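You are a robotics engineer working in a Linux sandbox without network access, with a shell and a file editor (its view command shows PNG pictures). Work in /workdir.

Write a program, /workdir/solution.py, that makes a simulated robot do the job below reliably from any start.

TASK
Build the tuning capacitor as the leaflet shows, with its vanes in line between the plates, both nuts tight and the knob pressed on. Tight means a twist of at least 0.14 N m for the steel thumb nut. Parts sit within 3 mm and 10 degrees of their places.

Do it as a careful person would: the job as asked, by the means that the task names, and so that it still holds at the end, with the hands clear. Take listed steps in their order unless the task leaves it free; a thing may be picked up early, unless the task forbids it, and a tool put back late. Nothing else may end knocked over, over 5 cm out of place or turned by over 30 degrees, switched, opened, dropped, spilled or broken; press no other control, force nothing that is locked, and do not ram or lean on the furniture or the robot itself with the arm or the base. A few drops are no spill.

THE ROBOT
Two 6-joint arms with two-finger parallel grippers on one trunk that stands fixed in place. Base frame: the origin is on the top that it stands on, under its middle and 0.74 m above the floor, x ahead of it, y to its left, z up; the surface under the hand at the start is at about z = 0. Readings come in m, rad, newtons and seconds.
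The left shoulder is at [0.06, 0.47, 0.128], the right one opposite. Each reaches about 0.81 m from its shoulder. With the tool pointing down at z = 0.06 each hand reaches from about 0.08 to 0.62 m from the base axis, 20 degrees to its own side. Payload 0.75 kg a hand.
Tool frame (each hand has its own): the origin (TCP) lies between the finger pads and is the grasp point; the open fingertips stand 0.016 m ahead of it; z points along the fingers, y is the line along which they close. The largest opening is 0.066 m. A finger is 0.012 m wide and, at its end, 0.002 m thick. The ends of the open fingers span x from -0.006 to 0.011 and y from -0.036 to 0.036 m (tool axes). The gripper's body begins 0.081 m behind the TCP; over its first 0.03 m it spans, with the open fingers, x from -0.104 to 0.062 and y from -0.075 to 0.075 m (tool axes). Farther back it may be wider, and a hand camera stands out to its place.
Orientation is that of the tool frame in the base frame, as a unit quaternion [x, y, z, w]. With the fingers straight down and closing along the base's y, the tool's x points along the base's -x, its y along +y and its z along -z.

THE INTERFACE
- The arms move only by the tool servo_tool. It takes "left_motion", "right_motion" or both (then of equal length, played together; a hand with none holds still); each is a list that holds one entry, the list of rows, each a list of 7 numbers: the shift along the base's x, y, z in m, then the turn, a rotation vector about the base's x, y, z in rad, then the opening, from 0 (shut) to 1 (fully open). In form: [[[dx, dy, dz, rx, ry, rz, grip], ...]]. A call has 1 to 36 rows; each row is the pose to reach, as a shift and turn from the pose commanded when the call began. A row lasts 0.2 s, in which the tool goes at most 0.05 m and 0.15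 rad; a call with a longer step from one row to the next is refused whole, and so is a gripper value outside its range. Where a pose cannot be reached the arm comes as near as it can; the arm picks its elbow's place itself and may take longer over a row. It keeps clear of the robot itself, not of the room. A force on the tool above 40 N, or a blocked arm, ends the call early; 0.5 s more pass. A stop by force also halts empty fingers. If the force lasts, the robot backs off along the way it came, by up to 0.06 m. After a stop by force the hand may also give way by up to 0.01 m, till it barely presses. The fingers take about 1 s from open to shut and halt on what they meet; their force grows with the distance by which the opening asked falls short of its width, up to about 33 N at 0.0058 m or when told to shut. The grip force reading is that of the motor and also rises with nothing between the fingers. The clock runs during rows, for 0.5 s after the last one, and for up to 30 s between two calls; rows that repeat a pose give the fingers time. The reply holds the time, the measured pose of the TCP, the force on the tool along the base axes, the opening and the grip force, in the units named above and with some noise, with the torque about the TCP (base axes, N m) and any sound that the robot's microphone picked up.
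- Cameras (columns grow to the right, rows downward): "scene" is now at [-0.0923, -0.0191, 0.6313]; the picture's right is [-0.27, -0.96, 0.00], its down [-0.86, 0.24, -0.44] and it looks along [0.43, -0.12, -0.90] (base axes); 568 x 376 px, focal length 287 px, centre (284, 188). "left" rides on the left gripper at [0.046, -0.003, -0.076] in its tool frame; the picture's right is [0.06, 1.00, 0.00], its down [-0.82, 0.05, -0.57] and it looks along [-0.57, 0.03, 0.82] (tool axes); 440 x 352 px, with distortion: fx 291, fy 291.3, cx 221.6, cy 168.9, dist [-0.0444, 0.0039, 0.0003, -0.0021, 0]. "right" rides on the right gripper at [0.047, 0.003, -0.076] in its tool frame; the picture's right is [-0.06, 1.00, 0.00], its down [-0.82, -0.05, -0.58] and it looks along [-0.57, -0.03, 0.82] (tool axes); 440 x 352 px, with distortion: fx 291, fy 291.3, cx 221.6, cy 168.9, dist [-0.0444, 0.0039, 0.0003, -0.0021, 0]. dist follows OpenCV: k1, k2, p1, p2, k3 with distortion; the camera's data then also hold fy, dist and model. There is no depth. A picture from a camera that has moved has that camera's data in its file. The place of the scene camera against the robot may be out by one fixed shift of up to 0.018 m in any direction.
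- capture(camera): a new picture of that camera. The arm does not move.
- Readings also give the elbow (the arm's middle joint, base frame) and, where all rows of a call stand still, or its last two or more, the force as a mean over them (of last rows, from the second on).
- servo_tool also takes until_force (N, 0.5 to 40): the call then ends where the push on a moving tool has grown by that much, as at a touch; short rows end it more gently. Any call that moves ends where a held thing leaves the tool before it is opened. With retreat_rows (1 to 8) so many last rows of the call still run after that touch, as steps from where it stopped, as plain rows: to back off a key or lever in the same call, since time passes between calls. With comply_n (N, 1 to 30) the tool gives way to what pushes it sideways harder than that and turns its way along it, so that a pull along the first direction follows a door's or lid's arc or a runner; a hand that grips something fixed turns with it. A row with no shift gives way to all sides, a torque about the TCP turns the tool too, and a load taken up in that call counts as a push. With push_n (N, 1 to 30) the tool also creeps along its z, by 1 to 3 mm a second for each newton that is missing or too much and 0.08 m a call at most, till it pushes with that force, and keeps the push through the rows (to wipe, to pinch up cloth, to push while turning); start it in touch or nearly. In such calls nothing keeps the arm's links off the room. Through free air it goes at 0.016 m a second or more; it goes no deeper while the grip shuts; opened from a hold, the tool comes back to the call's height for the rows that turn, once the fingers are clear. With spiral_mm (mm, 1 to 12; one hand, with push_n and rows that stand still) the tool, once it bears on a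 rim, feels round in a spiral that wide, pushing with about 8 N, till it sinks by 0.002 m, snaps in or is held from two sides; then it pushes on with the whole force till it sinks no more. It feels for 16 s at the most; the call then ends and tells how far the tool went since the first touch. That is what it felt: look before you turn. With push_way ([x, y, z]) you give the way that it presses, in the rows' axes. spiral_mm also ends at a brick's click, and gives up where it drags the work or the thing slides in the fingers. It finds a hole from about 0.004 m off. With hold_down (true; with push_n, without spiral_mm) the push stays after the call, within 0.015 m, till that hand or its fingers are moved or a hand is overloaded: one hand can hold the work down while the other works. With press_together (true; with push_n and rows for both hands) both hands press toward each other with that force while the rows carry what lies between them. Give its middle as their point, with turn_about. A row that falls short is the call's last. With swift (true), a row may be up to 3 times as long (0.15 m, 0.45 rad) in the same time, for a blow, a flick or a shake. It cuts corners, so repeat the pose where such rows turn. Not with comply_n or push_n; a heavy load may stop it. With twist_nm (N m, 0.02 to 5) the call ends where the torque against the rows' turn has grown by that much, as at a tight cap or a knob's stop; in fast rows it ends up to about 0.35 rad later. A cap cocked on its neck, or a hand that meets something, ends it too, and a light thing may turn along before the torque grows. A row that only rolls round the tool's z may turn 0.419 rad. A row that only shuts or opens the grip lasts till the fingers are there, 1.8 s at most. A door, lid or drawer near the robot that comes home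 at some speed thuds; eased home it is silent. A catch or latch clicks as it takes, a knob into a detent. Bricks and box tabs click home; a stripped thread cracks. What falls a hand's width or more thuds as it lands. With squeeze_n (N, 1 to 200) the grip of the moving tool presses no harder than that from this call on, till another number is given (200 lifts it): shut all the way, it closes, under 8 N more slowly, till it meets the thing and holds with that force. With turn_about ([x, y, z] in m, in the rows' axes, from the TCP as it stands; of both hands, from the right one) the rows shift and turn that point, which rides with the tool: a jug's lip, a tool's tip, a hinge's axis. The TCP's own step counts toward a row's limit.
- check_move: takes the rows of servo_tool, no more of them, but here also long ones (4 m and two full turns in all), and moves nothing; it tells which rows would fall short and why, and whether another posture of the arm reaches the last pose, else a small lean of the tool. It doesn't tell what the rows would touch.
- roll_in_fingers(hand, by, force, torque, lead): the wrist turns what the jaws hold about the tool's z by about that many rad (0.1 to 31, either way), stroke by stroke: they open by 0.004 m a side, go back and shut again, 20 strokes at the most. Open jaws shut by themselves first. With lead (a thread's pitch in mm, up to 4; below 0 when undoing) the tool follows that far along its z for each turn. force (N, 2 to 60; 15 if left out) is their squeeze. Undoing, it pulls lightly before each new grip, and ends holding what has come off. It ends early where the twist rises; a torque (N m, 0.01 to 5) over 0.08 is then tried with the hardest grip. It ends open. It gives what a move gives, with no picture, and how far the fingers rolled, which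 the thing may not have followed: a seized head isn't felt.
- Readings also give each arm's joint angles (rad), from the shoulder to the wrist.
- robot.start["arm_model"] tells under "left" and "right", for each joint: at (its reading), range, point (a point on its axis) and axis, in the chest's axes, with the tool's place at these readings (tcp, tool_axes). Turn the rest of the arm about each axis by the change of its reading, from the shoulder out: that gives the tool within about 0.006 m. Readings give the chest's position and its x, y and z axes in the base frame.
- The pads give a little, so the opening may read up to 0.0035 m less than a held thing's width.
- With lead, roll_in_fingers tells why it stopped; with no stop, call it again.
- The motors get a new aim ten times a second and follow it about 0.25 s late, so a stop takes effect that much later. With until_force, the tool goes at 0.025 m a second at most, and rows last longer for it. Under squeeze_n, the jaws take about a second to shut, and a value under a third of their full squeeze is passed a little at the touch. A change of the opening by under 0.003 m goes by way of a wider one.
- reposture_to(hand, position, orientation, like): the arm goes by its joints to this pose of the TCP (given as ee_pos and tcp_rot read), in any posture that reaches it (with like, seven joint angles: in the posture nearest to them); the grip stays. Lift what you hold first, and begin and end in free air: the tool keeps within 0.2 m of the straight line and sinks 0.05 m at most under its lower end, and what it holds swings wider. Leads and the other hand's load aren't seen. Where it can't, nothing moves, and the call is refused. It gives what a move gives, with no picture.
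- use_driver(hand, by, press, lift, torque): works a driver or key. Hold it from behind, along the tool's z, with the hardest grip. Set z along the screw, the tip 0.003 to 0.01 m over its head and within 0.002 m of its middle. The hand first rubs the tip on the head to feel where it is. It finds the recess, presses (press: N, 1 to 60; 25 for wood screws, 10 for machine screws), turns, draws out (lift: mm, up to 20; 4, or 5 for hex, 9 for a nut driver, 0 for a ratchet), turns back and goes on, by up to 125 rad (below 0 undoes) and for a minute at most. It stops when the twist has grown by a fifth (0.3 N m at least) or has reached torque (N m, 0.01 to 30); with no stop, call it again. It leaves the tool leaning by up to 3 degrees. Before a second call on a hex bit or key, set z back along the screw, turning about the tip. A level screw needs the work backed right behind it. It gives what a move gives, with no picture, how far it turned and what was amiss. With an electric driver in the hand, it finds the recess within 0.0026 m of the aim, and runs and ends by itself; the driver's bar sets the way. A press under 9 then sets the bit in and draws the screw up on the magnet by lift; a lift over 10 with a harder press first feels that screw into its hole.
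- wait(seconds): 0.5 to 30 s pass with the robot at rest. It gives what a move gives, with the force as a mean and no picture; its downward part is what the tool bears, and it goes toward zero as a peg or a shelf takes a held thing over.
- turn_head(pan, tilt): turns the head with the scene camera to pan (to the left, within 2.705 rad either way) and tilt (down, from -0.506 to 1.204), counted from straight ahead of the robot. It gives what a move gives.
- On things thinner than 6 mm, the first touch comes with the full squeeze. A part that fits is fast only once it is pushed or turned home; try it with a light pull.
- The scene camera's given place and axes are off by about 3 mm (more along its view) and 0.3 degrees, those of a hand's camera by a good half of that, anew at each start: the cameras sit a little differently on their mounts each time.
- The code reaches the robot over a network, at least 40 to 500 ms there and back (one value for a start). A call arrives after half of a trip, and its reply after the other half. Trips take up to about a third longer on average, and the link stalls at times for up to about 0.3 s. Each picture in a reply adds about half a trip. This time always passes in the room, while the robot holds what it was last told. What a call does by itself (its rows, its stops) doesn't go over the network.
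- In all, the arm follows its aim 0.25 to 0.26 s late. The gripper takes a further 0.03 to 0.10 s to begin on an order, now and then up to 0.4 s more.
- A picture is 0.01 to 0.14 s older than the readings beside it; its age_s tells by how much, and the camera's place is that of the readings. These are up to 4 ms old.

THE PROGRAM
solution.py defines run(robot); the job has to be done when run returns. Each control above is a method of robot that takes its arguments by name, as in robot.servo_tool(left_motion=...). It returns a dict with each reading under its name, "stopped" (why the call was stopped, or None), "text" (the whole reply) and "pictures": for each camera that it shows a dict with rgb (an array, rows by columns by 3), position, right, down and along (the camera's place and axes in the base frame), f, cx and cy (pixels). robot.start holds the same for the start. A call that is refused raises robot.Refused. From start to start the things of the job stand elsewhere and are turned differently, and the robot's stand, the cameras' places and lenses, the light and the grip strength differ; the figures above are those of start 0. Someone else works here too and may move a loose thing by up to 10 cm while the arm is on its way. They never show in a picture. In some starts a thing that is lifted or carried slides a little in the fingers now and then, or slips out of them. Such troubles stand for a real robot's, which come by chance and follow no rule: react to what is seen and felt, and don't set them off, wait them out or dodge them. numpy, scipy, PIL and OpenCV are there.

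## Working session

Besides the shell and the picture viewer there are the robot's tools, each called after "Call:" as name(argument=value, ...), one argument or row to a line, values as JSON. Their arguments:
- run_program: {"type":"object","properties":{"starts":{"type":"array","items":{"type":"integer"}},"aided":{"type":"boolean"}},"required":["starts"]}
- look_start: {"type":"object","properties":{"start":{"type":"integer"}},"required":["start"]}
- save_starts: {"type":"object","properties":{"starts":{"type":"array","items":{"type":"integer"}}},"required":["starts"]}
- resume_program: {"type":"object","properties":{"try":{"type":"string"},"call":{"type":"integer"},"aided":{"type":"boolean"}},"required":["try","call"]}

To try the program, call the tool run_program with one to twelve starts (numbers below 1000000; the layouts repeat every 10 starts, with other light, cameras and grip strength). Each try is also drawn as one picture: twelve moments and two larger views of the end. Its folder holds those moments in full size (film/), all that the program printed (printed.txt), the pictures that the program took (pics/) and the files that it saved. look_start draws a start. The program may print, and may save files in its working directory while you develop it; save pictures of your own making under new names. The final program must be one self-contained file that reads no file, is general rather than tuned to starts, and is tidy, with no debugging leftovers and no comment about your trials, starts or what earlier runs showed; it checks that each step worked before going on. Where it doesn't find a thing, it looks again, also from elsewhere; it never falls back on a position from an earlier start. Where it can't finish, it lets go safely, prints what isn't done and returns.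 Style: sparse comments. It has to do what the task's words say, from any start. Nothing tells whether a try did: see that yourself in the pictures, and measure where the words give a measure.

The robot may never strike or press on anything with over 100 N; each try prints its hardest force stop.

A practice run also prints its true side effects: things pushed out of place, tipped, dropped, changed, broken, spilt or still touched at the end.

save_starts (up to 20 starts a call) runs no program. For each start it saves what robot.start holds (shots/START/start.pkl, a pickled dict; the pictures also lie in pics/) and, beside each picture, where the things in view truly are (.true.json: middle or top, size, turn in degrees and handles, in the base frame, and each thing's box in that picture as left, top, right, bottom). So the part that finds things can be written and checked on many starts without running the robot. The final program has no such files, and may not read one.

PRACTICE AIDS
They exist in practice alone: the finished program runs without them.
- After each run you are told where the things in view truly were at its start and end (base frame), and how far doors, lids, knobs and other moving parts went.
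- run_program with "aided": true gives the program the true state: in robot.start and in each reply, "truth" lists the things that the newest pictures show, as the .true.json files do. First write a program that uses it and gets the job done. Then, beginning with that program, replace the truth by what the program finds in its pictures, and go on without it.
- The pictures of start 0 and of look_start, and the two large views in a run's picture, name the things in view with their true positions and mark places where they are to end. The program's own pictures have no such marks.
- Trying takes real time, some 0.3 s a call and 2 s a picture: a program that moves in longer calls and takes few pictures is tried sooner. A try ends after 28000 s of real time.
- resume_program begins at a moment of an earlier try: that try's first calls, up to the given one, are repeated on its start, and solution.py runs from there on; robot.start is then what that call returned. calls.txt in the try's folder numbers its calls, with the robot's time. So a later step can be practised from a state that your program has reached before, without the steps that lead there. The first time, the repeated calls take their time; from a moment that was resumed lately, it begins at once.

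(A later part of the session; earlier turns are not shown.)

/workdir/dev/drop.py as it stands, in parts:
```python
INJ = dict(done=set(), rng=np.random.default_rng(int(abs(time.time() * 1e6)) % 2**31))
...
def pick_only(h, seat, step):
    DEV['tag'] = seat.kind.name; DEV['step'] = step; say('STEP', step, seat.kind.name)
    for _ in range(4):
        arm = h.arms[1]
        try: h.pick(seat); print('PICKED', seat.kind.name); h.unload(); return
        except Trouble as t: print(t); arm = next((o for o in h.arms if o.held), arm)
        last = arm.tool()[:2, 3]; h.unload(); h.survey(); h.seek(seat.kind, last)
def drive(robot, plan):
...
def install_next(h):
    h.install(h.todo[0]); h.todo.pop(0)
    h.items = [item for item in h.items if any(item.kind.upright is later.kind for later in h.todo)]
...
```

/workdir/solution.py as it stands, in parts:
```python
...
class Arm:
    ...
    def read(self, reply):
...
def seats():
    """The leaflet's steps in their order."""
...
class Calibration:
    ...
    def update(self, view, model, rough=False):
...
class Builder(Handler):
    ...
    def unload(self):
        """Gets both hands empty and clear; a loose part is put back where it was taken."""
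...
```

```bash
cd /workdir; cat src/70_build.py; echo ------; cat dev/hooks.py dev/drop.py dev/t_shaft.py dev/full.py dev/build.py
```

```text
# ---------------------------------------------------------------- building

class Builder(Handler):
    """Puts each part into its seat and checks it there."""
    NUDGES = [(0, 0, 0), (0, 0, 0), (1, 0, 4), (-1, 0, -4), (0, 1, 8), (0, -1, -8),
              (1.5, 1.5, 13), (-1.5, -1.5, -13), (1.5, -1.5, 19), (-1.5, 1.5, -19)]
    STROKE = 2.5
    TIGHT, ENOUGH = 0.21, 0.17

    def holding_at(self, arm, place, z):
        """The tool's pose that has the held part at this height over its place."""
        return self.foot @ shift(z=z - place[2, 3]) @ place @ inv(arm.held.T)

    def height(self, arm, seat):
        return act(inv(self.foot) @ arm.tool() @ arm.held.T, seat.holes)[:, 2].max()

    def way_in(self, arm, seat):
        options = self.put_poses(arm, seat, arm.held.T, self.room())
        if not options:
            raise Trouble(f'the {seat.kind.name} lies askew in the fingers')
        return options[0][1:]

    def sight_posts(self, arm, seat):
        """Measures the foot from a place near the seat from which the held part hides little of it."""
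        goal = self.lifted(arm, self.holding_at(arm, self.way_in(arm, seat)[0], seat.entries[0] + 0.022))
        model, mask = self.foot_model(), arm.held.view

        def shown(tool):
            T = arm.hand @ inv(tool) @ self.foot
            E = shown_edges(model, T)
            seen = across(mask, T, E)[2]
            return min(seen.sum(), 100) + 2 * min(30, (seen & (E[:, 2] > 0.08)).sum()) - apart(tool, goal) / 0.002

        places = [goal] + [shift(x, y) @ goal for r in (0.03, 0.05) for x, y in ring(0, 0, r, 8)]
        for tool in islice((T for T in sorted(places, key=shown, reverse=True) if self.possible(arm, T)), 3):
            self.travel(arm, tool)
            if self.calibration.update(self.regard(arm), model):
                return True
        return False

    def hover(self, arm, seat):
        """Brings the held part over its rods; returns its place and the height at which to let go."""
        if not self.sight_posts(arm, seat):
            self.scene()
            if not self.sight_posts(arm, seat):
                raise Trouble('the foot is not to be seen where it stood')
        place, end = self.way_in(arm, seat)
        goal = self.holding_at(arm, place, seat.entries[0] + 0.011)
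        self.go(arm, *self.way(arm, goal), speed=0.15)
        self.calibration.update(self.regard(arm), self.foot_model())
        return place, end

    def lower(self, arm, seat, place, end):
        """Lowers the held part step by step; where it catches, it is raised and tried a little aside."""
        top, stride = seat.entries[0], 0.014 if len(seat.holes) > 1 else 0.022
        z, nudge = min(top + 0.003, self.height(arm, seat)), 0
        for _ in range(30):
            if z <= end:
                return
            x, y, yaw = self.NUDGES[nudge]
            nudged = place @ shift(x * MM, y * MM) @ spin(yaw * DEG * (seat.kind is VANE and z < top))
            if z > top:
                arm.settle(self.holding_at(arm, nudged, z), act(arm.held.T, seat.holes), 0.5 * MM, 5)
            ahead = [entry - 0.007 if z < entry + 0.005 else entry + 0.003 for entry in seat.entries if entry < z]
            target = max([end, z - stride] + ahead)
            self.go(arm, self.holding_at(arm, nudged, target), speed=0.05, contact=True)
            self.regard(arm)
            z = self.height(arm, seat)
            if z - target < (3 if arm.push > 11 else 6.2) * MM:
                z, nudge = target, 0
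                continue
            nudge += 1
            if nudge == len(self.NUDGES):
                break
            z = top + 0.003 if z > top - 0.003 else z + 0.003
            self.go(arm, self.holding_at(arm, place, z), speed=0.05, contact=True)
            self.calibration.update(self.regard(arm), self.foot_model())
        raise Trouble(f'the {seat.kind.name} does not go down')

    def grip_nut(self, arm, seat, place):
        """Opens, turns the wrist back and takes the nut squarely; returns how high it stands over its seat."""
        arm.jaws(self.opening(NUT))
        arm.held = None
        arm.roll(-self.STROKE - arm.wrist)
        found = self.find_on_rods(arm.look(), seat, place, 0.33)
        if found is None:
            raise Trouble('the nut is not to be seen on its post')
        goal = self.foot @ pointing_down(*place[:2, 3], found[2, 3] + 0.022, yaw_of(inv(self.foot) @ arm.tool() @ DOWN))
        arm.settle(goal, [(0, 0, 0.012)], 0.7 * MM, 4)
        arm.jaws(0, squeeze_n=200)
        if arm.width < NUT.width - 4.5 * MM:
            raise Trouble('the fingers missed the nut')
        return found[2, 3] - place[2, 3]

    def tighten(self, arm, friction):
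        """Turns the seated nut on in small steps; returns the most twist that it took, less the wrist's friction."""
        start, twists, most = arm.tool()[:3, 3], [0.0, 0.0], 0.0
        while most < self.TIGHT and arm.wrist < 2.9 and len(twists) < 42:
            arm.roll(0.035)
            twists.append(arm.twist - friction)
            slid = np.linalg.norm(arm.tool()[:3, 3] - start) > 3 * MM
            if slid or len(twists) > 12 and np.mean(twists[-8:]) < 0.03:
                break
            most = max(most, np.mean(twists[-3:]))
        return most

    def screw(self, arm, seat, place):
        """Runs the nut down stroke by stroke, bearing on it as far as the grip allows so that the foot stays put."""
        idle, twists = [0.06], []
        for _ in range(22):
            rise = self.grip_nut(arm, seat, place)
            light = np.clip(0.6 * (arm.squeeze - 14), 2, 12)
            arm.bear(10 if rise > 3 * MM else min(10, light))
            if arm.roll(self.STROKE - arm.wrist, step=0.155, twist_nm=0.08):
                idle.append(arm.twist)
            elif rise < 2.5 * MM:
                arm.bear(light)
                twists.append(self.tighten(arm, max(0.04, np.median(idle))))
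            arm.bear(0)
            if max(twists, default=0) >= (self.TIGHT if len(twists) < 4 else self.ENOUGH):
                return
        raise Trouble('the nut does not come tight')

    def press(self, arm):
        """Presses the knob harder and harder till it snaps on."""
        arm.held.origin = None
        for force in (8, 11, 14, 17, 20, 24, 28):
            arm.bear(force)
            if arm.reply.get('heard'):
                break
        arm.bear(10)
        arm.bear(0)

    def find_on_rods(self, view, seat, place, least=0.5):
        """The part's pose on its rods, in the foot's axes, as this picture shows it; or None."""
        self.calibration.update(view, self.foot_model().behind(seat.kind.model.at(place)))

        def trial(z, yaw=0.0):
            T = shift(z=z) @ place @ spin(yaw)
            model = seat.kind.model.behind(Model(RODS).solids + self.stack(), T)
            cov = spread(0.4, 1.5, 1.0, 4 if seat.kind.period else 0.1)
            return z, fit(view, model, inv(view.T) @ self.foot @ T, cov, reaches=(3, 2, 1.5))

        trials = [trial(z) for z in np.arange(0, seat.entries[0] - place[2, 3] + 0.002, 0.003)]
        if seat.kind is VANE:
            z = max(trials, key=lambda row: row[1].merit)[0]
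            trials += [trial(z, yaw * DEG) for yaw in range(-42, 43, 6)]
        found = max(trials, key=lambda row: row[1].merit)[1]
        return inv(self.foot) @ view.T @ found.T if found.score > least and found.count > 15 else None

    def inspect(self, arm, seat, place):
        """Looks for the part on its rods, from several sides if need be."""
        for view in islice(self.glances(arm, (self.foot @ place)[:2, 3], 0.055, yaw_of(arm.tool() @ DOWN)), 6):
            found = self.find_on_rods(view, seat, place)
            if found is not None:
                return found
        return None

    def regrip(self, arm, seat, found):
        """Takes hold again of a part that is on its rods; returns the arm."""
        item = Item(seat.kind, self.foot @ found)
        choice = self.plan(item, seat, [arm]) or self.plan(item, seat, self.arms)
        if not choice:
            raise Trouble(f'the {seat.kind.name} hangs out of reach')
        arm, grip = choice
        over = shift(z=0.02) @ item.T @ grip
        self.travel(arm, over, grip=self.opening(seat.kind))
        arm.settle(over, [TIPS[:3, 3]], 1.0 * MM)
        self.go(arm, item.T @ grip, speed=0.06)
        arm.settle(item.T @ grip, [TIPS[:3, 3]], 0.8 * MM, 3)
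        if not self.close_on(arm, item, grip):
            raise Trouble(f'the {seat.kind.name} could not be taken hold of')
        arm.held.origin = None
        return arm

    def unload(self):
        """Gets both hands empty and clear; a loose part is put back where it was taken."""
        for arm in self.arms:
            held = arm.held
            if held and held.origin is not None and arm.width > held.kind.width - 6 * MM:
                try:
                    self.go(arm, self.lifted(arm, arm.tool()), speed=0.08)
                    self.regard(arm)
                    self.set_down(arm, held.origin @ inv(held.T))
                except Trouble as trouble:
                    print(trouble)
            if arm.held or arm.tool()[2, 3] < self.CEILING:
                self.let_go(arm, max(arm.width, held.kind.width if held else 0) + 8 * MM)

    def install(self, seat):
        """Takes a part to its seat, and after a mishap goes on with what is found; returns the arm."""
        arm, place, found = self.arms[1], seat.T, None
        for _ in range(6):
            done, on_rods = False, found is not None
            try:
                if on_rods:
                    arm, end = self.regrip(arm, seat, found), max(seat.stop, place[2, 3] + MM)
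                else:
                    arm = self.pick(seat)
                    place, end = self.hover(arm, seat)
                on_rods = True
                self.lower(arm, seat, place, end)
                if seat.kind is NUT:
                    self.screw(arm, seat, place)
                if seat.kind is KNOB:
                    self.press(arm)
                self.let_go(arm, seat.kind.width + 8 * MM)
                done = True
            except Trouble as trouble:
                print(trouble)
                arm = next((other for other in self.arms if other.held), arm)
            last = arm.tool()[:2, 3]
            self.unload()
            self.calibration.P = self.calibration.loosened(*((1, 0.7) if seat.stop else (0.15, 0.1)))
            found = self.inspect(arm, seat, place) if on_rods else None
            if found is None:
                self.survey()
                self.seek(seat.kind, last)
            elif found[2, 3] < place[2, 3] + 2.5 * MM and (done or not seat.stop):
                self.built.append(Item(seat.kind, place))
                return arm
        raise Stuck(f'the {seat.kind.name} does not stay in its place')

    def vane_angle(self, view):
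        """How far the vanes are turned out from between the plates, or None if the picture does not show it."""
        axle = shift(BUSH[0] * MM, BUSH[1] * MM)
        discs = [item.solids()[0] for item in self.built if item.kind is VANE]
        model = Model([(s, shift(z=T[2, 3])) for s, T in discs])
        rest = [(s, T) for s, T in self.stack() if s is not discs[0][0]]
        fits = [fit(view, model.behind(rest, T), inv(view.T) @ self.foot @ T, spread(0.5, 0.5, 0.2, 3), reaches=(3, 2, 1.5))
                for T in (axle @ spin(angle * DEG) for angle in range(-44, 45, 4))]
        found = max(fits, key=lambda found: found.merit)
        return yaw_of(inv(self.foot) @ view.T @ found.T) if found.score > 0.65 and found.count > 15 else None

    def look_at_vanes(self, arm, knob):
        for view in self.glances(arm, (self.foot @ knob.T)[:2, 3], 0.06, yaw_of(self.foot)):
            self.calibration.update(view, self.foot_model())
            angle = self.vane_angle(view)
            if angle is not None:
                return angle
        raise Stuck('the vanes are not to be seen between the plates')

    def line_up(self, arm, knob):
        """Turns the vanes by the knob till they lie between the plates."""
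        for tolerance in (3, 4, 6):
            angle = self.look_at_vanes(arm, knob)
            if abs(angle) < tolerance * DEG:
                return
            arm = self.regrip(arm, knob, knob.T)
            for _ in range(4):
                arm.roll(angle, step=0.1)
                angle = self.vane_angle(self.regard(arm)) or 0.0
                if abs(angle) < DEG or abs(arm.wrist + angle) > self.STROKE:
                    break
            self.let_go(arm, KNOB.width + 8 * MM)
        if abs(self.look_at_vanes(arm, knob)) > 8 * DEG:
            raise Stuck('the vanes do not stay in line')

    def build(self):
        self.prepare()
        while self.todo:
            seat = self.todo[0]
            arm = self.install(seat)
            self.todo.pop(0)
            self.items = [item for item in self.items if any(item.kind.upright is later.kind for later in self.todo)]
        self.line_up(arm, seat)

    def withdraw(self):
        self.unload()
        for arm in self.arms:
            self.park(arm)


def run(robot):
    builder = Builder(robot)
    try:
        builder.build()
        print('The capacitor is built.')
    except Exception as trouble:
        missing = ', '.join(seat.kind.name for seat in builder.todo) or 'lining up the vanes'
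        print(f'Stopped because {trouble}. Not done: {missing}.')
    try:
        builder.withdraw()
    except (Trouble, robot.Refused) as trouble:
        print(f'The hands are not parked because {trouble}.')
------
import pickle, time, sys, traceback
DEV = dict(views=[], moves=[], T0=time.time(), calls=0, t=0, marks=[])
np.set_printoptions(precision=2, suppress=True, linewidth=200)
def say(*a): print('[%d %ds]' % (DEV['calls'], DEV['t']), *a)
def _wrap_robot(robot):
    class W:
        Refused = robot.Refused
        start = robot.start
        def __getattr__(self, name):
            f = getattr(robot, name)
            def g(**kw):
                DEV['calls'] += 1
                r = f(**kw)
                DEV['t'] = r.get('t', DEV.get('t'))
                if r.get('truth'): DEV['truth'] = r['truth']
                if name not in ('capture', 'check_move'): DEV.setdefault('raw', []).append(dict(call=DEV['calls'], name=name, kw=kw, tag=DEV.get('tag'), r={k: v for k, v in r.items() if k not in ('pictures', 'text', 'truth')}))
                extra = [l for l in r['text'].split('\n') if any(w in l for w in ('sound', 'heard', 'click', 'thud', 'crack'))]
                if r.get('stopped') or extra: say('!!', name, r.get('stopped'), extra)
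                if name == 'check_move' and 'short' in r['text']: say('check', r['text'][:110])
                if name == 'capture' and kw['camera'] == 'scene': DEV['scene_truth'] = r.get('truth')
                return r
            return g
    return W()
def _keep(v, arm):
    v.rec = dict(png=cv2.imencode('.png', v.rgb)[1], f=v.f, c=v.c, dist=v.dist, T=v.T, call=DEV['calls'], tag=DEV.get('tag'), fits=[], side='scene', hand=None, id=len(DEV['views']), truth=DEV.get('truth'))
    if arm: v.rec.update(q=v.q, side=arm.side, width=v.width, hand=arm.hand, balance=arm.balance, held=arm.held and (arm.held.kind.name, arm.held.T))
    DEV['views'].append(v.rec); DEV['view'] = v
def _hook(cls, name):
    def deco(g):
        f = getattr(cls, name)
        setattr(cls, name, lambda self, *a, **k: g(f, self, *a, **k))
    return deco
def _mark(view, label, model, T, score):
    if hasattr(view, 'rec'):
        E = shown_edges(model, T); uv, _, ok = across(view, T, E)
        view.rec['fits'].append(dict(label=label, T=T, score=score, uv=np.float32(uv[ok])))
def _it(i): return '%s(%d,%d,%d,%.2f)' % (i.kind.name, *i.T[:3, 3] * 1e3, i.score)
@_hook(Arm, 'look')
def _(f, self):
    v = f(self); _keep(v, self)
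    return v
@_hook(Finder, 'overview')
def _(f, self):
    v = f(self); _keep(v, None)
    if self.eye is not None: v.rec['T'] = self.eye
    return v
@_hook(Finder, 'scene')
def _(f, self):
    foot = self.foot; v = f(self); say('scene v%d' % v.rec['id'], '' if foot is self.foot else 'NOTE foot re-found, moved %s' % (log6(inv(foot) @ self.foot) * 1e3)); return v
@_hook(Finder, 'find_furniture')
def _(f, self, view):
    f(self, view); view.rec['T'] = view.T; say('board', log6(self.board) * 1e3, 'foot', log6(self.foot) * 1e3, 'leaflet', [T[:3, 3] * 1e3 for s, T in self.fixtures[3:]])
@_hook(Arm, 'follow')
def _(f, self, path, *a, **kw):
    q0, aim0 = self.q, self.aim
    r = f(self, path, *a, **kw)
    F = np.array(self.reply[self.side + '_wrist_force'])
    if len(path):
        miss = gap(self.tool(path[-1]), self.tool())
        DEV['moves'].append(dict(side=self.side, q0=q0, aim0=aim0, path=np.array(path), q=self.q, aim=self.aim, miss=miss, F=F, call=DEV['calls'], tag=DEV.get('tag'), kw=kw))
        if kw.get('contact') or np.abs(miss[:3]).max() > .005: say('   move z %.1f miss' % (self.tool()[2, 3] * 1e3), miss * 1e3, 'F', F)
    else: say('   jaws %.1f' % (self.width * 1e3), 'force', self.reply[self.side + '_gripper_force'])
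    return r
@_hook(Arm, 'settle')
def _(f, self, goal, points, *a, **k):
    n = DEV['calls']; f(self, goal, points, *a, **k)
    say('   settle n=%d miss %.2f dz %.1f' % (DEV['calls'] - n, self.miss(goal, points) * 1e3, (self.tool()[2, 3] - goal[2, 3]) * 1e3))
@_hook(Arm, 'bear')
def _(f, self, force):
    r = f(self, force); say('   bear %d z %.1f' % (force, self.tool()[2, 3] * 1e3), 'F', np.array(self.reply[self.side + '_wrist_force'])); return r
_search = search
def search(*a, **k):
    DEV['found'] = _search(*a, **k); DEV['searches'] = DEV.get('searches', 0) + 1; return DEV['found']
@_hook(Calibration, 'update')
def _(f, self, view, model, *a, **k):
    before = inv(view.arm.camera(view.q)) @ self.foot; foot = self.foot; view.rec.setdefault('cal', []).append(dict(foot=foot, prior=before, P=self.P, errors=view.arm.errors, mount=view.arm.mount))
    r = f(self, view, model, *a, **k); F = DEV['found']; _mark(view, 'foot', model, F.T, F.score); view.rec['T'] = view.T; view.rec['foot'] = self.foot
    by = log6(inv(foot) @ self.foot) * 1e3
    say('  cal v%d' % view.rec['id'], r, '%.2f n%d cost %.1f' % (F.score, F.count, F.cost), 'top moved', (act(inv(before) @ F.T, [0.011, 0, .115]) - [0.011, 0, .115]) * 1e3, 'NOTE foot by %s' % by if DEV.get('tag') and np.abs(by / [1, 1, 1, 15, 15, 15]).max() > 1.2 else '')
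    return r
@_hook(Handler, 'refine')
def _(f, self, view, item, *a):
    T0 = item.T; r = f(self, view, item, *a); F = DEV['found']; _mark(view, item.kind.name, item.kind.standing, F.T, F.score)
    say('  refine v%d' % view.rec['id'], '%.2f n%d' % (F.score, F.count), item.T[:3, 3] * 1e3, 'by', log6(inv(T0) @ item.T) * 1e3)
    return r
@_hook(Finder, 'sighted')
def _(f, self, view, kind, centre, radius):
    r = f(self, view, kind, centre, radius)
    for i in r: _mark(view, i.kind.name, i.kind.standing, inv(view.T) @ i.T, i.score)
    if view.rec['side'] != 'scene': say('  sighted v%d' % view.rec['id'], *map(_it, r))
    return r
@_hook(Finder, 'confirm')
def _(f, self, view, item, eye):
    r = f(self, view, item, eye); F = DEV['found']; _mark(view, item.kind.name, item.kind.standing, F.T, F.score)
    say('  confirm v%d %.2f z %.1f' % (view.rec['id'], F.score, (view.T @ F.T)[2, 3] * 1e3), r and _it(r) + ' tilt %.1f' % (tilt_of(r.T) / DEG), '' if r else 'NOTE unconfirmed'); return r
@_hook(Finder, 'seek')
def _(f, self, kind, place):
    say('NOTE seek', kind.name, place * 1e3); return f(self, kind, place)
@_hook(Handler, 'approach')
def _(f, self, arm, item, grip):
    r, view = f(self, arm, item, grip)
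    say('  approach v%d' % DEV['view'].rec['id'], arm.side, item.T[:3, 3] * 1e3, r and (r.kind.name, round(r.score, 2), r.T[:3, 3] * 1e3, round(yaw_of(r.T) / DEG)))
    return r, view
@_hook(Handler, 'grasp')
def _(f, self, arm, item, grip):
    T = item.T @ grip; say('  grasp', arm.side, _it(item), 'yaw', round(yaw_of(T @ DOWN) / DEG), 'lean', round(lean_of(T) / DEG))
    r = f(self, arm, item, grip)
    if not r: say('NOTE grasp failed')
    return r
@_hook(Handler, 'regard')
def _(f, self, arm, *a, **k):
    T0 = arm.held.T; view = f(self, arm, *a, **k); h = arm.held
    if h:
        free = view.free; view.free = np.ones_like(free); _mark(view, 'held', h.kind.model, arm.hand @ h.T, h.score); view.free = free
        say('  held v%d %.2f w%.1f' % (view.rec['id'], h.score, arm.width * 1e3), 'at', h.T[:3, 3] * 1e3, 'by', gap(T0, h.T) * 1e3, 'in foot', (inv(self.foot) @ arm.tool() @ h.T)[:3, 3] * 1e3)
    return view
@_hook(Finder, 'survey')
def _(f, self, *a, **k):
    f(self, *a, **k); say('survey v%d' % self.plan_view.rec['id'], *map(_it, self.items))
    if DEV.get('scene_truth'): say('truth', *['%s(%d,%d,%d|%d,%d)' % (t['name'].split()[-1], *np.array(t['centre']) * 1e3, t['yaw'], t['tilt']) for t in DEV['scene_truth'] if 'centre' in t and 'yaw' in t])
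_fit = fit
def fit(*a, **k):
    r = _fit(*a, **k); DEV.setdefault('fits', []).append((r, a[1])); del DEV['fits'][:-60]; return r
@_hook(Builder, 'find_on_rods')
def _(f, self, v, seat, place, *a, **k):
    DEV['fits'] = []; r = f(self, v, seat, place, *a, **k)
    F, model = max([x for x in DEV['fits'] if x[1].solids[0][0] is seat.kind.model.solids[0][0]], key=lambda x: x[0].merit)
    _mark(v, 'held', model, F.T, F.score)
    say('  INSPECT v%d %.2f n%d' % (v.rec['id'], F.score, F.count), None if r is None else log6(inv(place) @ r) * 1e3)
    return r
@_hook(Builder, 'vane_angle')
def _(f, self, v):
    DEV['fits'] = []; r = f(self, v)
    F, model = max(DEV['fits'], key=lambda x: x[0].merit); _mark(v, 'held', model, F.T, F.score)
    say('  NOTE VANES v%d %.2f n%d' % (v.rec['id'], F.score, F.count), r and round(r / DEG, 1)); return r
@_hook(Builder, 'hover')
def _(f, self, arm, seat):
    r = f(self, arm, seat); say('  hover', arm.side, 'end %.1f' % (r[1] * 1e3), 'yaw', round(yaw_of(arm.tool() @ DOWN) / DEG), 'q', arm.q); return r
@_hook(Builder, 'tighten')
def _(f, self, arm, friction):
    r = f(self, arm, friction); say('  NOTE tighten', r, 'friction %.3f twist %.3f' % (friction, arm.twist)); return r
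@_hook(Builder, 'regrip')
def _(f, self, arm, seat, found):
    say('NOTE regrip', log6(inv(seat.T) @ found) * 1e3); return f(self, arm, seat, found)
@_hook(Handler, 'relay')
def _(f, self, arm, item, grip, seat):
    say('  RELAY', arm.side, item.kind.name, 'lean', round(lean_of(grip) / DEG)); f(self, arm, item, grip, seat); say('  relayed to', self.items[-1].T[:3, 3] * 1e3)
@_hook(Arm, 'roll')
def _(f, self, angle, *a, **k):
    r = f(self, angle, *a, **k); say('   roll %.2f -> q6 %.3f aim %.3f' % (angle, self.q[5], self.aim[5]), 'M', np.array(self.reply[self.side + '_torque']), 'F', np.array(self.reply[self.side + '_wrist_force']), 'w %.1f' % (self.width * 1e3), self.tool()[:3, 3] * 1e3); return r
_KINDS = {k.name: k for k in Finder.KINDS + list(LYING.values())}
def checkpoint(h, **extra):
    it = lambda i: i and (i.kind.name, i.T, i.cov, i.score, getattr(i, 'origin', None))
    arms = [dict({k: v for k, v in a.__dict__.items() if k not in ('robot', 'reply', 'held', 'chain')}, chain=a.chain.__dict__, held=it(a.held)) for a in h.arms]
    st = dict(arms=arms, foot=h.foot, P=h.calibration.P, board=h.board, eye=h.eye, failed=h.failed, todo=len(h.todo), plan=h.plan_view.rec['id'], planT=h.plan_view.T, extra=extra,
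              fixtures=[('holder' if s is HOLDER else 'leaflet', T) for s, T in h.fixtures[3:]], **{k: [it(i) for i in getattr(h, k)] for k in ('items', 'built', 'homes', 'misses')})
    DEV.setdefault('states', {})[DEV['calls']] = st; say('CHECKPOINT', DEV['calls'])
def restore(robot, st):
    h = Builder.__new__(Builder); h.robot = robot; h.arms = []
    def it(r):
        if not r: return None
        i = Item(_KINDS[r[0]], r[1], r[2], r[3]); i.origin = r[4]; return i
    for d in st['arms']:
        a = Arm.__new__(Arm); a.__dict__.update(d); a.robot = robot; a.chain = Chain.__new__(Chain); a.chain.__dict__.update(d['chain']); a.held = it(d['held']); h.arms.append(a)
    h.calibration = Calibration(h.arms, st['foot']); h.calibration.P = st['P']; h.board, h.eye, h.failed = st['board'], st['eye'], list(st['failed'])
    for k in ('items', 'built', 'homes', 'misses'): setattr(h, k, [it(r) for r in st[k]])
    h.fixtures = MAST.at(np.eye(4)) + [(HOLDER if n == 'holder' else LEAFLET.model.solids[0][0], T) for n, T in st['fixtures']]; h.todo = seats()[20 - st['todo']:]
    d, T = st['plan_rec'], st['planT']
    h.plan_view = View(dict(rgb=cv2.imdecode(d['png'], 1), f=d['f'][0], fy=d['f'][1], cx=d['c'][0] + .5, cy=d['c'][1] + .5, dist=d['dist'], right=T[:3, 0], down=T[:3, 1], along=T[:3, 2], position=T[:3, 3])); _keep(h.plan_view, None)
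    for a in h.arms: a.read(robot.start) if a.side + '_joint angles' in robot.start else None
    return h, st['extra']
@_hook(Builder, 'install')
def _(f, self, seat):
    DEV['tag'] = seat.kind.name; DEV['step'] = 20 - len(self.todo); say('STEP', DEV['step'], seat.kind.name); checkpoint(self); return f(self, seat)
@_hook(Builder, 'line_up')
def _(f, self, arm, seat):
    DEV['tag'] = 'line up'; say('STEP 20 line'); checkpoint(self); return f(self, arm, seat)
def dump(**extra):
    DEV.update(extra)
    pickle.dump({k: v for k, v in DEV.items() if k not in ('view', 'found', 'fits')}, open('log.pkl', 'wb'))
INJ = dict(done=set(), rng=np.random.default_rng(int(abs(time.time() * 1e6)) % 2**31))
@_hook(Handler, 'grasp')
def _(f, self, arm, item, grip):
    r = f(self, arm, item, grip)
    key = DEV['step']
    if r and key in INJ['steps'] and key not in INJ['done']:
        INJ['done'].add(key); rng = INJ['rng']
        d = rng.normal(0, 1, 2) * INJ['aside']; T = shift(*d) @ arm.tool() @ spin(rng.normal() * INJ['aside'] * 8)
        if INJ['aside'] and self.possible(arm, T): self.go(arm, T)
        say('NOTE INJECT drop', item.kind.name, (arm.tool() @ arm.held.T)[:3, 3] * 1e3)
        arm.jaws(min(.066, arm.width + .02)); arm.jaws(0)
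        self.go(arm, arm.tool())
    return r
def pick_only(h, seat, step):
    DEV['tag'] = seat.kind.name; DEV['step'] = step; say('STEP', step, seat.kind.name)
    for _ in range(4):
        arm = h.arms[1]
        try: h.pick(seat); print('PICKED', seat.kind.name); h.unload(); return
        except Trouble as t: print(t); arm = next((o for o in h.arms if o.held), arm)
        last = arm.tool()[:2, 3]; h.unload(); h.survey(); h.seek(seat.kind, last)
def drive(robot, plan):
    robot = _wrap_robot(robot)
    h = Builder(robot)
    try:
        try: h.prepare(); plan(h); print('PLAN DONE')
        except Exception: traceback.print_exc(file=sys.stdout)
        h.withdraw(); h.survey()
    except Exception: traceback.print_exc(file=sys.stdout)
    finally: dump(); print('real', time.time() - DEV['T0'], 'cpu', time.process_time()); print('-' * 1500)
def install_next(h):
    h.install(h.todo[0]); h.todo.pop(0)
    h.items = [item for item in h.items if any(item.kind.upright is later.kind for later in h.todo)]
_seek = Finder.seek
def _limited(self, *a):
    DEV['seeks'] = DEV.get('seeks', {}); n = DEV['seeks'][DEV['step']] = DEV['seeks'].get(DEV['step'], 0) + 1
    if n > 4: raise Stuck('dev: too many seeks')
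    return _seek(self, *a)
Finder.seek = _limited
def run(robot):
    INJ.update(steps={0}, aside=INJ['rng'].choice([0, .01, .03]))
    drive(robot, install_next)
def run(robot):
    robot = _wrap_robot(robot)
    h = Builder(robot)
    try:
        try: h.build(); print('BUILT')
        except Exception: traceback.print_exc(file=sys.stdout)
        h.withdraw()
    except Exception: traceback.print_exc(file=sys.stdout)
    finally: dump(); print('real', time.time() - DEV['T0'], 'cpu', time.process_time()); print('-' * 1500)
import sys,glob
src=''.join(open(f).read() for f in sorted(glob.glob('/workdir/src/*.py')))
open('/workdir/dev/lib.py','w').write(src)
open('/workdir/solution.py','w').write(src+''.join('\n\n'+open(f).read() for f in sys.argv[1:]))
```

```bash
cd /workdir; cat > dev/t_all.py <<'EOF'
def run(robot):
    INJ.update(steps={0, 1, 2, 3, 16, 17, 19}, aside=INJ['rng'].choice([0, .01, .02]))
    print('aside', INJ['aside'])
    def plan(h):
        S = seats()
        for step in (0, 1, 2, 3, 19, 17, 16):
            try:
                if step == 0: install_next(h)
                else: pick_only(h, S[step], step)
            except Exception:
                print('NOTE FAILED step', step); traceback.print_exc(file=sys.stdout, limit=-3)
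                try: h.unload()
                except Exception: pass
    drive(robot, plan)
EOF
python3 dev/build.py dev/hooks.py dev/drop.py dev/t_all.py; python3 -c "import ast;ast.parse(open('/workdir/solution.py').read())"; cat dev/events.py
```

```text
"""python3 dev/events.py 011 [starts] -> unusual events of a run"""
import sys, re, glob, numpy as np
run = sys.argv[1]
for f in sorted(glob.glob('/workdir/runs/%s_start*/printed.txt' % run), key=lambda f: int(re.findall(r'start(\d+)', f)[0])):
    s = re.findall(r'start(\d+)', f)[0]
    if len(sys.argv) > 2 and s not in sys.argv[2:]: continue
    print('==', s); step = ''; n = 0
    for l in open(f):
        l = l.rstrip(); out = None
        nums = lambda t: np.array([float(x) for x in re.findall(r'-?\d+\.?\d*(?:e-?\d+)?', t)])
        if 'STEP' in l: step = l.split('STEP')[1].strip(); n = 0
        elif ' held v' in l:
            by = nums(re.findall(r'by \[(.*?)\]', l)[0]); sc = float(l.split(' held ')[1].split()[1])
            if np.abs(by[:3]).max() > 2.5 or np.abs(by[3:]).max() > 80 or sc < 0.42: out = l.split(' at ')[0] + ' by ' + str(by.round())
        elif 'approach' in l:
            if l.endswith('None'): out = l
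            else:
                a = nums(re.findall(r'\[(.*?)\]', l)[1]); b = nums(re.findall(r'array\(\[(.*?)\]', l)[0])
                if np.linalg.norm(a[:2] - b[:2]) > 12 or 'lying' in l: out = re.sub(r'np.float\d+|array', '', l)
        elif 'refine' in l and float(l.split('refine ')[1].split()[1]) < 0.5: out = l[:60]
        elif ' jaws ' in l and float(l.split('jaws ')[1].split()[0]) < 5: out = l
        elif '!!' in l and 'torque grew' not in l or 'RELAY' in l or 'NOTE' in l: out = l
        elif not l.startswith(('[', ' ', '--', 'real')) and l: out = l
        if out:
            n += 1
            if n <= 6: print('  %-9s' % step, re.sub(r' +', ' ', out)[:135])
```

Call:
run_program(
  starts=[20,21,22,23,24,25,26,27,28,29],
  aided=true,
)

```text
start 20: the program ran to its end; ended at 1030 s after 422 calls; force stops 0; side effects: none; picture: runs/017_start20/film.png
truly, at the start (base frame, m): square shaft middle [0.329, -0.192, 0.068], turned -90.0 degrees; fixed plate middle [0.099, 0.144, 0.02], turned -90.0 degrees; brass sleeve middle [0.373, -0.145, 0.016], turned 88.0 degrees; brass sleeve middle [0.197, -0.206, 0.016], turned 6.0 degrees; fixed plate middle [0.179, 0.144, 0.02], turned -90.0 degrees; brass sleeve middle [0.238, 0.047, 0.016], turned -110.0 degrees; brass sleeve middle [0.04, -0.229, 0.007], turned -177.0 degrees; fixed plate middle [0.259, 0.144, 0.02], turned -90.0 degrees; brass sleeve middle [0.291, 0.027, 0.016], turned 149.0 degrees; brass sleeve middle [0.131, -0.217, 0.016], turned -119.0 degrees; fixed plate middle [0.339, 0.144, 0.02], turned -90.0 degrees; brass sleeve middle [0.23, -0.394, 0.007], turned -46.0 degrees; brass sleeve middle [-0.002, -0.282, 0.007], turned -113.0 degrees; copper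 vane middle [0.109, -0.302, 0.017], turned -90.0 degrees; copper vane middle [0.197, -0.302, 0.017], turned -90.0 degrees; copper vane middle [0.285, -0.302, 0.017], turned -90.0 degrees
truly, at the end (base frame, m): square shaft middle [0.395, -0.235, 0.013], turned 128.0 degrees; fixed plate middle [0.099, 0.141, 0.02], turned -93.0 degrees; brass sleeve middle [0.373, -0.145, 0.016], turned 88.0 degrees; brass sleeve middle [0.197, -0.206, 0.016], turned 6.0 degrees; fixed plate middle [0.179, 0.144, 0.02], turned -90.0 degrees; brass sleeve middle [0.237, 0.055, 0.016], turned -102.0 degrees; brass sleeve middle [0.04, -0.229, 0.007], turned -177.0 degrees; fixed plate middle [0.259, 0.143, 0.02], turned -90.0 degrees; brass sleeve middle [0.291, 0.029, 0.016], turned 161.0 degrees; brass sleeve middle [0.131, -0.217, 0.016], turned -119.0 degrees; fixed plate middle [0.339, 0.144, 0.02], turned -90.0 degrees; brass sleeve middle [0.23, -0.394, 0.007], turned -46.0 degrees; brass sleeve middle [-0.002, -0.282, 0.007], turned -113.0 degrees; copper vane middle [0.109, -0.282, 0.017], turned -90.0 degrees; copper vane middle [0.197, -0.302, 0.017], turned -90.0 degrees; copper vane middle [0.285, -0.302, 0.017], turned -90.0 degrees
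rvey v103 plate(96,136,23,1.00) plate(254,137,24,1.00) plate(175,138,25,1.00) plate(336,138,21,1.00) end plate(326,-86,19,0.99) vane(92,-284,8,1.00) vane(181,-305,8,1.00) vane(268,-306,9,1.00) knob(117,-117,9,0.98) sleeve(376,-150,9,0.90) sleeve(295,23,9,0.90) sleeve(231,-397,0,0.90) sleeve(241,50,9,0.90) sleeve(200,-210,9,0.90) sleeve(133,-221,9,0.90) sleeve(42,-231,0,0.90) sleeve(0,-284,0,0.90) nut(99,-57,8,1.00) nut(98,11,8,1.00) lying shaft(410,-241,0,0.75) lying shaft(74,-66,8,0.59) lying shaft(73,-71,8,0.62) lying nut(74,101,8,0.88)
[422 1029s] truth shaft(395,-235,13|128,100) plate(99,141,20|-93,0) sleeve(373,-145,16|88,0) sleeve(197,-206,16|6,0) plate(179,144,20|-90,0) sleeve(237,55,16|-102,0) sleeve(40,-229,7|-177,0) plate(259,143,20|-90,0) sleeve(291,29,16|161,0) sleeve(131,-217,16|-119,0) plate(339,144,20|-90,0) sleeve(230,-394,7|-46,0) sleeve(-2,-282,7|-113,0) vane(109,-282,17|-90,0) vane(197,-302,17|-90,0) vane(285,-302,17|-90,0)
real 2196.2013716697693 cpu 366.779327047
---------------------------------------------------------------------------------------------------------------------------------------------------------------------------------------------------------------------------------------------------------------------------------------------------------------------------------------------------------------------------------------------------------------------------------------------------------------------------------------------------------------------------------------------------------------------------------------------------------------------------------------------------------------------------------------------------------------------------------------------------------------------------------------------------------------------------------------------------------------------------------------------------------------------------------------------------------------------------------------------------------------------------------------------------------------------------------------------------------------------------------------------------------------------------------------------------------------------------------------------------------------------------------------------------------------------------------------------------------------------------------------------------------------------------------------------------------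---------------------------------------------------------------------------------------------------

start 21: the program ran to its end; ended at 964 s after 448 calls; force stops 0; side effects: none; picture: runs/017_start21/film.png
truly, at the start (base frame, m): square shaft middle [0.329, -0.192, 0.068], turned -90.0 degrees; fixed plate middle [0.099, 0.144, 0.02], turned -90.0 degrees; brass sleeve middle [0.305, -0.232, 0.016], turned -112.0 degrees; brass sleeve middle [0.244, -0.384, 0.007], turned 177.0 degrees; fixed plate middle [0.179, 0.144, 0.02], turned -90.0 degrees; brass sleeve middle [0.039, -0.293, 0.007], turned 155.0 degrees; brass sleeve middle [0.103, -0.233, 0.016], turned 119.0 degrees; fixed plate middle [0.259, 0.144, 0.02], turned -90.0 degrees; brass sleeve middle [0.121, -0.196, 0.016], turned -170.0 degrees; brass sleeve middle [0.07, -0.19, 0.016], turned -59.0 degrees; fixed plate middle [0.339, 0.144, 0.02], turned -90.0 degrees; brass sleeve middle [0.394, -0.326, 0.006], turned -83.0 degrees; brass sleeve middle [0.36, -0.163, 0.016], turned 39.0 degrees; copper vane middle [0.109, -0.302, 0.017], turned -90.0 degrees; copper vane middle [0.197, -0.302, 0.017], turned -90.0 degrees; copper vane middle [0.285, -0.302, 0.017], turned -90.0 degrees
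truly, at the end (base frame, m): square shaft middle [0.405, -0.153, 0.007], turned 23.0 degrees; fixed plate middle [0.104, 0.147, 0.02], turned -92.0 degrees; brass sleeve middle [0.305, -0.232, 0.016], turned -112.0 degrees; brass sleeve middle [0.244, -0.384, 0.007], turned 177.0 degrees; fixed plate middle [0.18, 0.144, 0.02], turned -90.0 degrees; brass sleeve middle [0.039, -0.293, 0.007], turned 155.0 degrees; brass sleeve middle [0.103, -0.233, 0.016], turned 119.0 degrees; fixed plate middle [0.26, 0.144, 0.02], turned -90.0 degrees; brass sleeve middle [0.121, -0.196, 0.016], turned -170.0 degrees; brass sleeve middle [0.07, -0.19, 0.016], turned -59.0 degrees; fixed plate middle [0.34, 0.144, 0.02], turned -90.0 degrees; brass sleeve middle [0.394, -0.326, 0.006], turned -83.0 degrees; brass sleeve middle [0.361, -0.16, 0.016], turned 33.0 degrees; copper vane middle [0.1, -0.298, 0.017], turned -90.0 degrees; copper vane middle [0.197, -0.302, 0.017], turned -90.0 degrees; copper vane middle [0.285, -0.302, 0.017], turned -90.0 degrees
.00) vane(271,-302,9,1.00) knob(99,-119,9,0.98) sleeve(397,-326,0,0.90) sleeve(366,-162,9,0.90) sleeve(311,-233,9,0.90) sleeve(249,-384,0,0.90) sleeve(127,-197,9,0.90) sleeve(109,-234,9,0.90) sleeve(76,-191,9,0.90) sleeve(45,-294,0,0.90) nut(98,-57,8,1.00) lying shaft(65,-97,9,0.61) lying shaft(71,-144,0,0.53) lying shaft(65,-130,9,0.52) lying shaft(61,-156,0,0.50) lying nut(79,92,8,0.88) lying nut(72,-15,8,0.85) lying nut(73,-29,8,0.91) lying nut(48,14,0,0.89) lying nut(100,-3,9,0.68) end plate(384,-62,6,0.58) end plate(398,45,10,0.56)
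[448 963s] truth shaft(405,-153,7|23,93) plate(104,147,20|-92,0) sleeve(305,-232,16|-112,0) sleeve(244,-384,7|177,0) plate(180,144,20|-90,0) sleeve(39,-293,7|155,0) sleeve(103,-233,16|119,0) plate(260,144,20|-90,0) sleeve(121,-196,16|-170,0) sleeve(70,-190,16|-59,0) plate(340,144,20|-90,0) sleeve(394,-326,6|-83,90) sleeve(361,-160,16|33,0) vane(100,-298,17|-90,0) vane(197,-302,17|-90,0) vane(285,-302,17|-90,0)
real 2455.9058709144592 cpu 482.527740463
------------------------------------------------------------------------------------------------------------------------------------------------------------------------------------------------------------------------------------------------------------------------------------------------------------------------------------------------------------------------------------------------------------------------------------------------------------------------------------------------------------------------------------------------------------------------------------------------------------------------------------------------------------------------------------------------------------------------------------------------------------------------------------------------------------------------------------------------------------------------------------------------------------------------------------------------------------------------------------------------------------------------------------------------------------------------------------------------------------------------------------------------------------------------------------------------------------------------------------------------------------------------------------------------------------------------------------------------------------------------------------------------------------------------------------------------------------------------------------------------------------------------------------------------------------

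start 22: the program ran to its end; ended at 998 s after 451 calls; force stops 0; side effects: none; picture: runs/017_start22/film.png
truly, at the start (base frame, m): square shaft middle [0.329, -0.192, 0.068], turned -90.0 degrees; fixed plate middle [0.099, 0.144, 0.02], turned -90.0 degrees; brass sleeve middle [0.045, -0.208, 0.007], turned -85.0 degrees; brass sleeve middle [0.025, -0.252, 0.007], turned 171.0 degrees; fixed plate middle [0.179, 0.144, 0.02], turned -90.0 degrees; brass sleeve middle [-0.018, -0.205, 0.007], turned -175.0 degrees; brass sleeve middle [0.045, -0.287, 0.007], turned 61.0 degrees; fixed plate middle [0.259, 0.144, 0.02], turned -90.0 degrees; brass sleeve middle [0.087, -0.167, 0.016], turned -137.0 degrees; brass sleeve middle [0.293, 0.028, 0.016], turned -16.0 degrees; fixed plate middle [0.339, 0.144, 0.02], turned -90.0 degrees; brass sleeve middle [-0.037, -0.294, 0.007], turned 71.0 degrees; brass sleeve middle [0.351, -0.331, 0.016], turned 120.0 degrees; copper vane middle [0.109, -0.302, 0.017], turned -90.0 degrees; copper vane middle [0.197, -0.302, 0.017], turned -90.0 degrees; copper vane middle [0.285, -0.302, 0.017], turned -90.0 degrees
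truly, at the end (base frame, m): square shaft middle [0.264, -0.192, 0.024], turned -90.0 degrees; fixed plate middle [0.106, 0.156, 0.02], turned -95.0 degrees; brass sleeve middle [0.045, -0.208, 0.007], turned -85.0 degrees; brass sleeve middle [0.025, -0.252, 0.007], turned 171.0 degrees; fixed plate middle [0.179, 0.144, 0.02], turned -90.0 degrees; brass sleeve middle [-0.018, -0.205, 0.007], turned -175.0 degrees; brass sleeve middle [0.045, -0.287, 0.007], turned 61.0 degrees; fixed plate middle [0.259, 0.143, 0.02], turned -90.0 degrees; brass sleeve middle [0.087, -0.167, 0.016], turned -137.0 degrees; fixed plate middle [0.339, 0.144, 0.02], turned -90.0 degrees; brass sleeve middle [-0.037, -0.294, 0.007], turned 71.0 degrees; brass sleeve middle [0.351, -0.331, 0.016], turned 120.0 degrees; copper vane middle [0.108, -0.29, 0.017], turned -90.0 degrees; copper vane middle [0.197, -0.302, 0.017], turned -90.0 degrees; copper vane middle [0.284, -0.302, 0.017], turned -90.0 degrees; white end plate middle [0.315, -0.065, 0.022], turned -77.0 degrees
9,1.00) plate(254,136,24,1.00) plate(175,138,24,1.00) plate(335,136,23,1.00) end plate(327,-68,19,1.00) vane(89,-295,8,1.00) vane(178,-307,9,1.00) vane(265,-308,8,1.00) knob(113,-124,9,1.00) sleeve(351,-338,9,0.90) sleeve(279,15,9,0.90) sleeve(89,-172,9,0.90) sleeve(46,-292,0,0.90) sleeve(45,-213,0,0.90) sleeve(25,-256,0,0.90) sleeve(-17,-208,0,0.90) sleeve(-36,-298,0,0.90) nut(93,-46,8,1.00) nut(105,13,9,1.00) lying shaft(300,-188,9,0.55) lying shaft(265,-190,1,0.55) lying nut(68,-95,9,0.90) lying nut(78,101,8,0.88) lying nut(69,-18,8,0.79)
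[451 998s] truth shaft(264,-192,24|-90,101) plate(106,156,20|-95,0) sleeve(45,-208,7|-85,0) sleeve(25,-252,7|171,0) plate(179,144,20|-90,0) sleeve(-18,-205,7|-175,0) sleeve(45,-287,7|61,0) plate(259,143,20|-90,0) sleeve(87,-167,16|-137,0) plate(339,144,20|-90,0) sleeve(-37,-294,7|71,0) sleeve(351,-331,16|120,0) vane(108,-290,17|-90,0) vane(197,-302,17|-90,0) vane(284,-302,17|-90,0) plate(315,-65,22|-77,0)
real 2405.9764125347137 cpu 501.671156403
------------------------------------------------------------------------------------------------------------------------------------------------------------------------------------------------------------------------------------------------------------------------------------------------------------------------------------------------------------------------------------------------------------------------------------------------------------------------------------------------------------------------------------------------------------------------------------------------------------------------------------------------------------------------------------------------------------------------------------------------------------------------------------------------------------------------------------------------------------------------------------------------------------------------------------------------------------------------------------------------------------------------------------------------------------------------------------------------------------------------------------------------------------------------------------------------------------------------------------------------------------------------------------------------------------------------------------------------------------------------------------------------------------------------------------------------------------------------------------------------------------------------------------------------------------

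start 23: the program ran to its end; ended at 997 s after 484 calls; force stops 0; side effects: none; picture: runs/017_start23/film.png
truly, at the start (base frame, m): square shaft middle [0.329, -0.192, 0.068], turned -90.0 degrees; fixed plate middle [0.099, 0.144, 0.02], turned -90.0 degrees; fixed plate middle [0.179, 0.144, 0.02], turned -90.0 degrees; brass sleeve middle [0.372, -0.155, 0.016], turned 138.0 degrees; fixed plate middle [0.259, 0.144, 0.02], turned -90.0 degrees; fixed plate middle [0.339, 0.144, 0.02], turned -90.0 degrees; brass sleeve middle [0.378, -0.249, 0.016], turned 103.0 degrees; copper vane middle [0.109, -0.302, 0.017], turned -90.0 degrees; copper vane middle [0.197, -0.302, 0.017], turned -90.0 degrees; copper vane middle [0.285, -0.302, 0.017], turned -90.0 degrees; white end plate middle [0.322, -0.064, 0.022], turned -90.0 degrees; steel thumb nut middle [0.104, -0.006, 0.016], turned 177.0 degrees; steel thumb nut middle [0.095, -0.054, 0.016], turned -90.0 degrees; tuning knob middle [0.095, -0.119, 0.021], turned -90.0 degrees; orange t-shirt middle [0.278, 0.398, 0.051], its own corners (two of the hem, then the upper outer ends) [[0.279, 0.484, 0.001], [0.25, 0.446, 0.002], [0.187, 0.32, 0.001], [0.207, 0.464, 0.001]], the middle of its top edge [0.241, 0.344, 0.077], 11% lying open; green t-shirt middle [0.329, -0.518, 0.042], its own corners (two of the hem, then the upper outer ends) [[0.293, -0.397, 0.002], [0.195, -0.551, 0.011], [0.266, -0.576, 0.011], [0.343, -0.464, 0.001]], the middle of its top edge [0.277, -0.623, 0.008], 12% lying open
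truly, at the end (base frame, m): square shaft middle [0.174, -0.064, 0.074], turned 91.0 degrees; fixed plate middle [0.099, 0.148, 0.02], turned -90.0 degrees; brass sleeve middle [0.237, -0.384, 0.007], turned -133.0 degrees; fixed plate middle [0.179, 0.144, 0.02], turned -90.0 degrees; brass sleeve middle [0.372, -0.155, 0.016], turned 138.0 degrees; fixed plate middle [0.259, 0.144, 0.02], turned -90.0 degrees; brass sleeve middle [0.325, -0.221, 0.016], turned -3.0 degrees; brass sleeve middle [0.108, -0.211, 0.016], turned -135.0 degrees; fixed plate middle [0.339, 0.144, 0.02], turned -90.0 degrees; brass sleeve middle [0.378, -0.249, 0.016], turned 103.0 degrees; copper vane middle [0.131, -0.281, 0.017], turned -84.0 degrees; copper vane middle [0.197, -0.302, 0.017], turned -90.0 degrees; copper vane middle [0.285, -0.302, 0.017], turned -90.0 degrees; white end plate middle [0.321, -0.062, 0.022], turned -89.0 degrees; steel thumb nut middle [0.106, -0.005, 0.016], turned -174.0 degrees; steel thumb nut middle [0.094, -0.054, 0.016], turned -90.0 degrees
miss [-0.88 -2.22  5.29  0.35 -8.89  6.99] F [7.1 5.1 5.3]
[484 996s] scene v123 
[484 996s] survey v123 plate(96,146,26,1.00) plate(255,141,23,1.00) plate(176,142,24,1.00) plate(336,141,22,1.00) end plate(334,-63,19,1.00) end plate(334,139,22,0.85) vane(115,-283,8,1.00) vane(181,-302,9,1.00) vane(269,-303,9,1.00) knob(100,-120,8,1.00) sleeve(389,-255,0,0.90) sleeve(375,-156,9,0.90) sleeve(325,-221,9,0.90) sleeve(239,-384,0,0.90) sleeve(180,43,9,0.90) sleeve(112,-210,9,0.90) sleeve(19,-180,0,0.90) sleeve(-26,99,0,0.90) nut(111,-5,8,1.00) nut(98,-54,8,1.00) lying nut(74,-25,9,0.67) lying nut(60,-85,0,0.55)
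[484 996s] truth shaft(174,-64,74|91,0) plate(99,148,20|-90,0) plate(179,144,20|-90,0) plate(259,144,20|-90,0) plate(339,144,20|-90,0) vane(131,-281,17|-84,0) vane(197,-302,17|-90,0) vane(285,-302,17|-90,0) plate(321,-62,22|-89,0) nut(106,-5,16|-174,0) nut(94,-54,16|-90,0) knob(96,-120,21|-107,0) foot(191,-64,67|-90,0) board(219,-64,16|-90,0)
real 2533.213274717331 cpu 480.760554805
------------------------------------------------------------------------------------------------------------------------------------------------------------------------------------------------------------------------------------------------------------------------------------------------------------------------------------------------------------------------------------------------------------------------------------------------------------------------------------------------------------------------------------------------------------------------------------------------------------------------------------------------------------------------------------------------------------------------------------------------------------------------------------------------------------------------------------------------------------------------------------------------------------------------------------------------------------------------------------------------------------------------------------------------------------------------------------------------------------------------------------------------------------------------------------------------------------------------------------------------------------------------------------------------------------------------------------------------------------------------------------------------------------------------------------------------------------------------------------------------------------------------------------------------------------

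start 24: the program ran to its end; ended at 897 s after 416 calls; force stops 0; side effects: none; picture: runs/017_start24/film.png
truly, at the start (base frame, m): square shaft middle [0.329, -0.192, 0.068], turned -90.0 degrees; fixed plate middle [0.099, 0.144, 0.02], turned -90.0 degrees; brass sleeve middle [0.187, -0.439, 0.007], turned -146.0 degrees; brass sleeve middle [0.049, -0.219, 0.007], turned -91.0 degrees; fixed plate middle [0.179, 0.144, 0.02], turned -90.0 degrees; brass sleeve middle [0.341, -0.255, 0.016], turned -33.0 degrees; brass sleeve middle [0.357, -0.341, 0.016], turned 109.0 degrees; fixed plate middle [0.259, 0.144, 0.02], turned -90.0 degrees; brass sleeve middle [0.396, -0.307, 0.007], turned 150.0 degrees; brass sleeve middle [0.028, -0.304, 0.007], turned 96.0 degrees; fixed plate middle [0.339, 0.144, 0.02], turned -90.0 degrees; brass sleeve middle [-0.02, -0.124, 0.007], turned -61.0 degrees; brass sleeve middle [0.04, -0.247, 0.007], turned 174.0 degrees; copper vane middle [0.109, -0.302, 0.017], turned -90.0 degrees; copper vane middle [0.197, -0.302, 0.017], turned -90.0 degrees; copper vane middle [0.285, -0.302, 0.017], turned -90.0 degrees
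truly, at the end (base frame, m): square shaft middle [0.31, -0.171, 0.031], turned 49.0 degrees; fixed plate middle [0.099, 0.146, 0.02], turned -89.0 degrees; brass sleeve middle [0.187, -0.439, 0.007], turned -146.0 degrees; brass sleeve middle [0.049, -0.219, 0.007], turned -91.0 degrees; fixed plate middle [0.179, 0.144, 0.02], turned -90.0 degrees; brass sleeve middle [0.236, -0.345, 0.015], turned -141.0 degrees; brass sleeve middle [0.357, -0.34, 0.016], turned 110.0 degrees; fixed plate middle [0.259, 0.144, 0.02], turned -90.0 degrees; brass sleeve middle [0.396, -0.307, 0.007], turned 150.0 degrees; brass sleeve middle [0.028, -0.304, 0.007], turned 96.0 degrees; fixed plate middle [0.339, 0.144, 0.02], turned -90.0 degrees; brass sleeve middle [-0.02, -0.124, 0.007], turned -61.0 degrees; brass sleeve middle [0.04, -0.247, 0.007], turned 174.0 degrees; copper vane middle [0.109, -0.289, 0.017], turned -92.0 degrees; copper vane middle [0.197, -0.302, 0.017], turned -90.0 degrees; copper vane middle [0.286, -0.302, 0.017], turned -90.0 degrees
e(325,143,22,1.00) end plate(325,-63,19,1.00) vane(83,-287,8,1.00) vane(171,-300,8,1.00) vane(258,-300,8,1.00) knob(89,-118,9,1.00) sleeve(386,-305,0,0.90) sleeve(349,-339,9,0.90) sleeve(228,-343,9,0.90) sleeve(178,-436,0,0.90) sleeve(43,-217,0,0.90) sleeve(33,-245,0,0.90) sleeve(21,-302,0,0.90) sleeve(-25,-124,0,0.90) nut(87,-40,8,1.00) nut(87,49,8,0.95) lying shaft(283,-157,0,0.59) lying shaft(62,-57,8,0.51) lying shaft(62,-50,0,0.60) lying shaft(64,-41,9,0.57) lying shaft(54,-132,8,0.53) lying nut(48,-16,9,0.66) lying nut(66,99,9,0.57)
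[416 896s] truth shaft(310,-171,31|49,109) plate(99,146,20|-89,0) sleeve(187,-439,7|-146,0) sleeve(49,-219,7|-91,90) plate(179,144,20|-90,0) sleeve(236,-345,15|-141,90) sleeve(357,-340,16|110,0) plate(259,144,20|-90,0) sleeve(396,-307,7|150,0) sleeve(28,-304,7|96,0) plate(339,144,20|-90,0) sleeve(-20,-124,7|-61,0) sleeve(40,-247,7|174,0) vane(109,-289,17|-92,0) vane(197,-302,17|-90,0) vane(286,-302,17|-90,0)
real 2370.7300198078156 cpu 443.398624231
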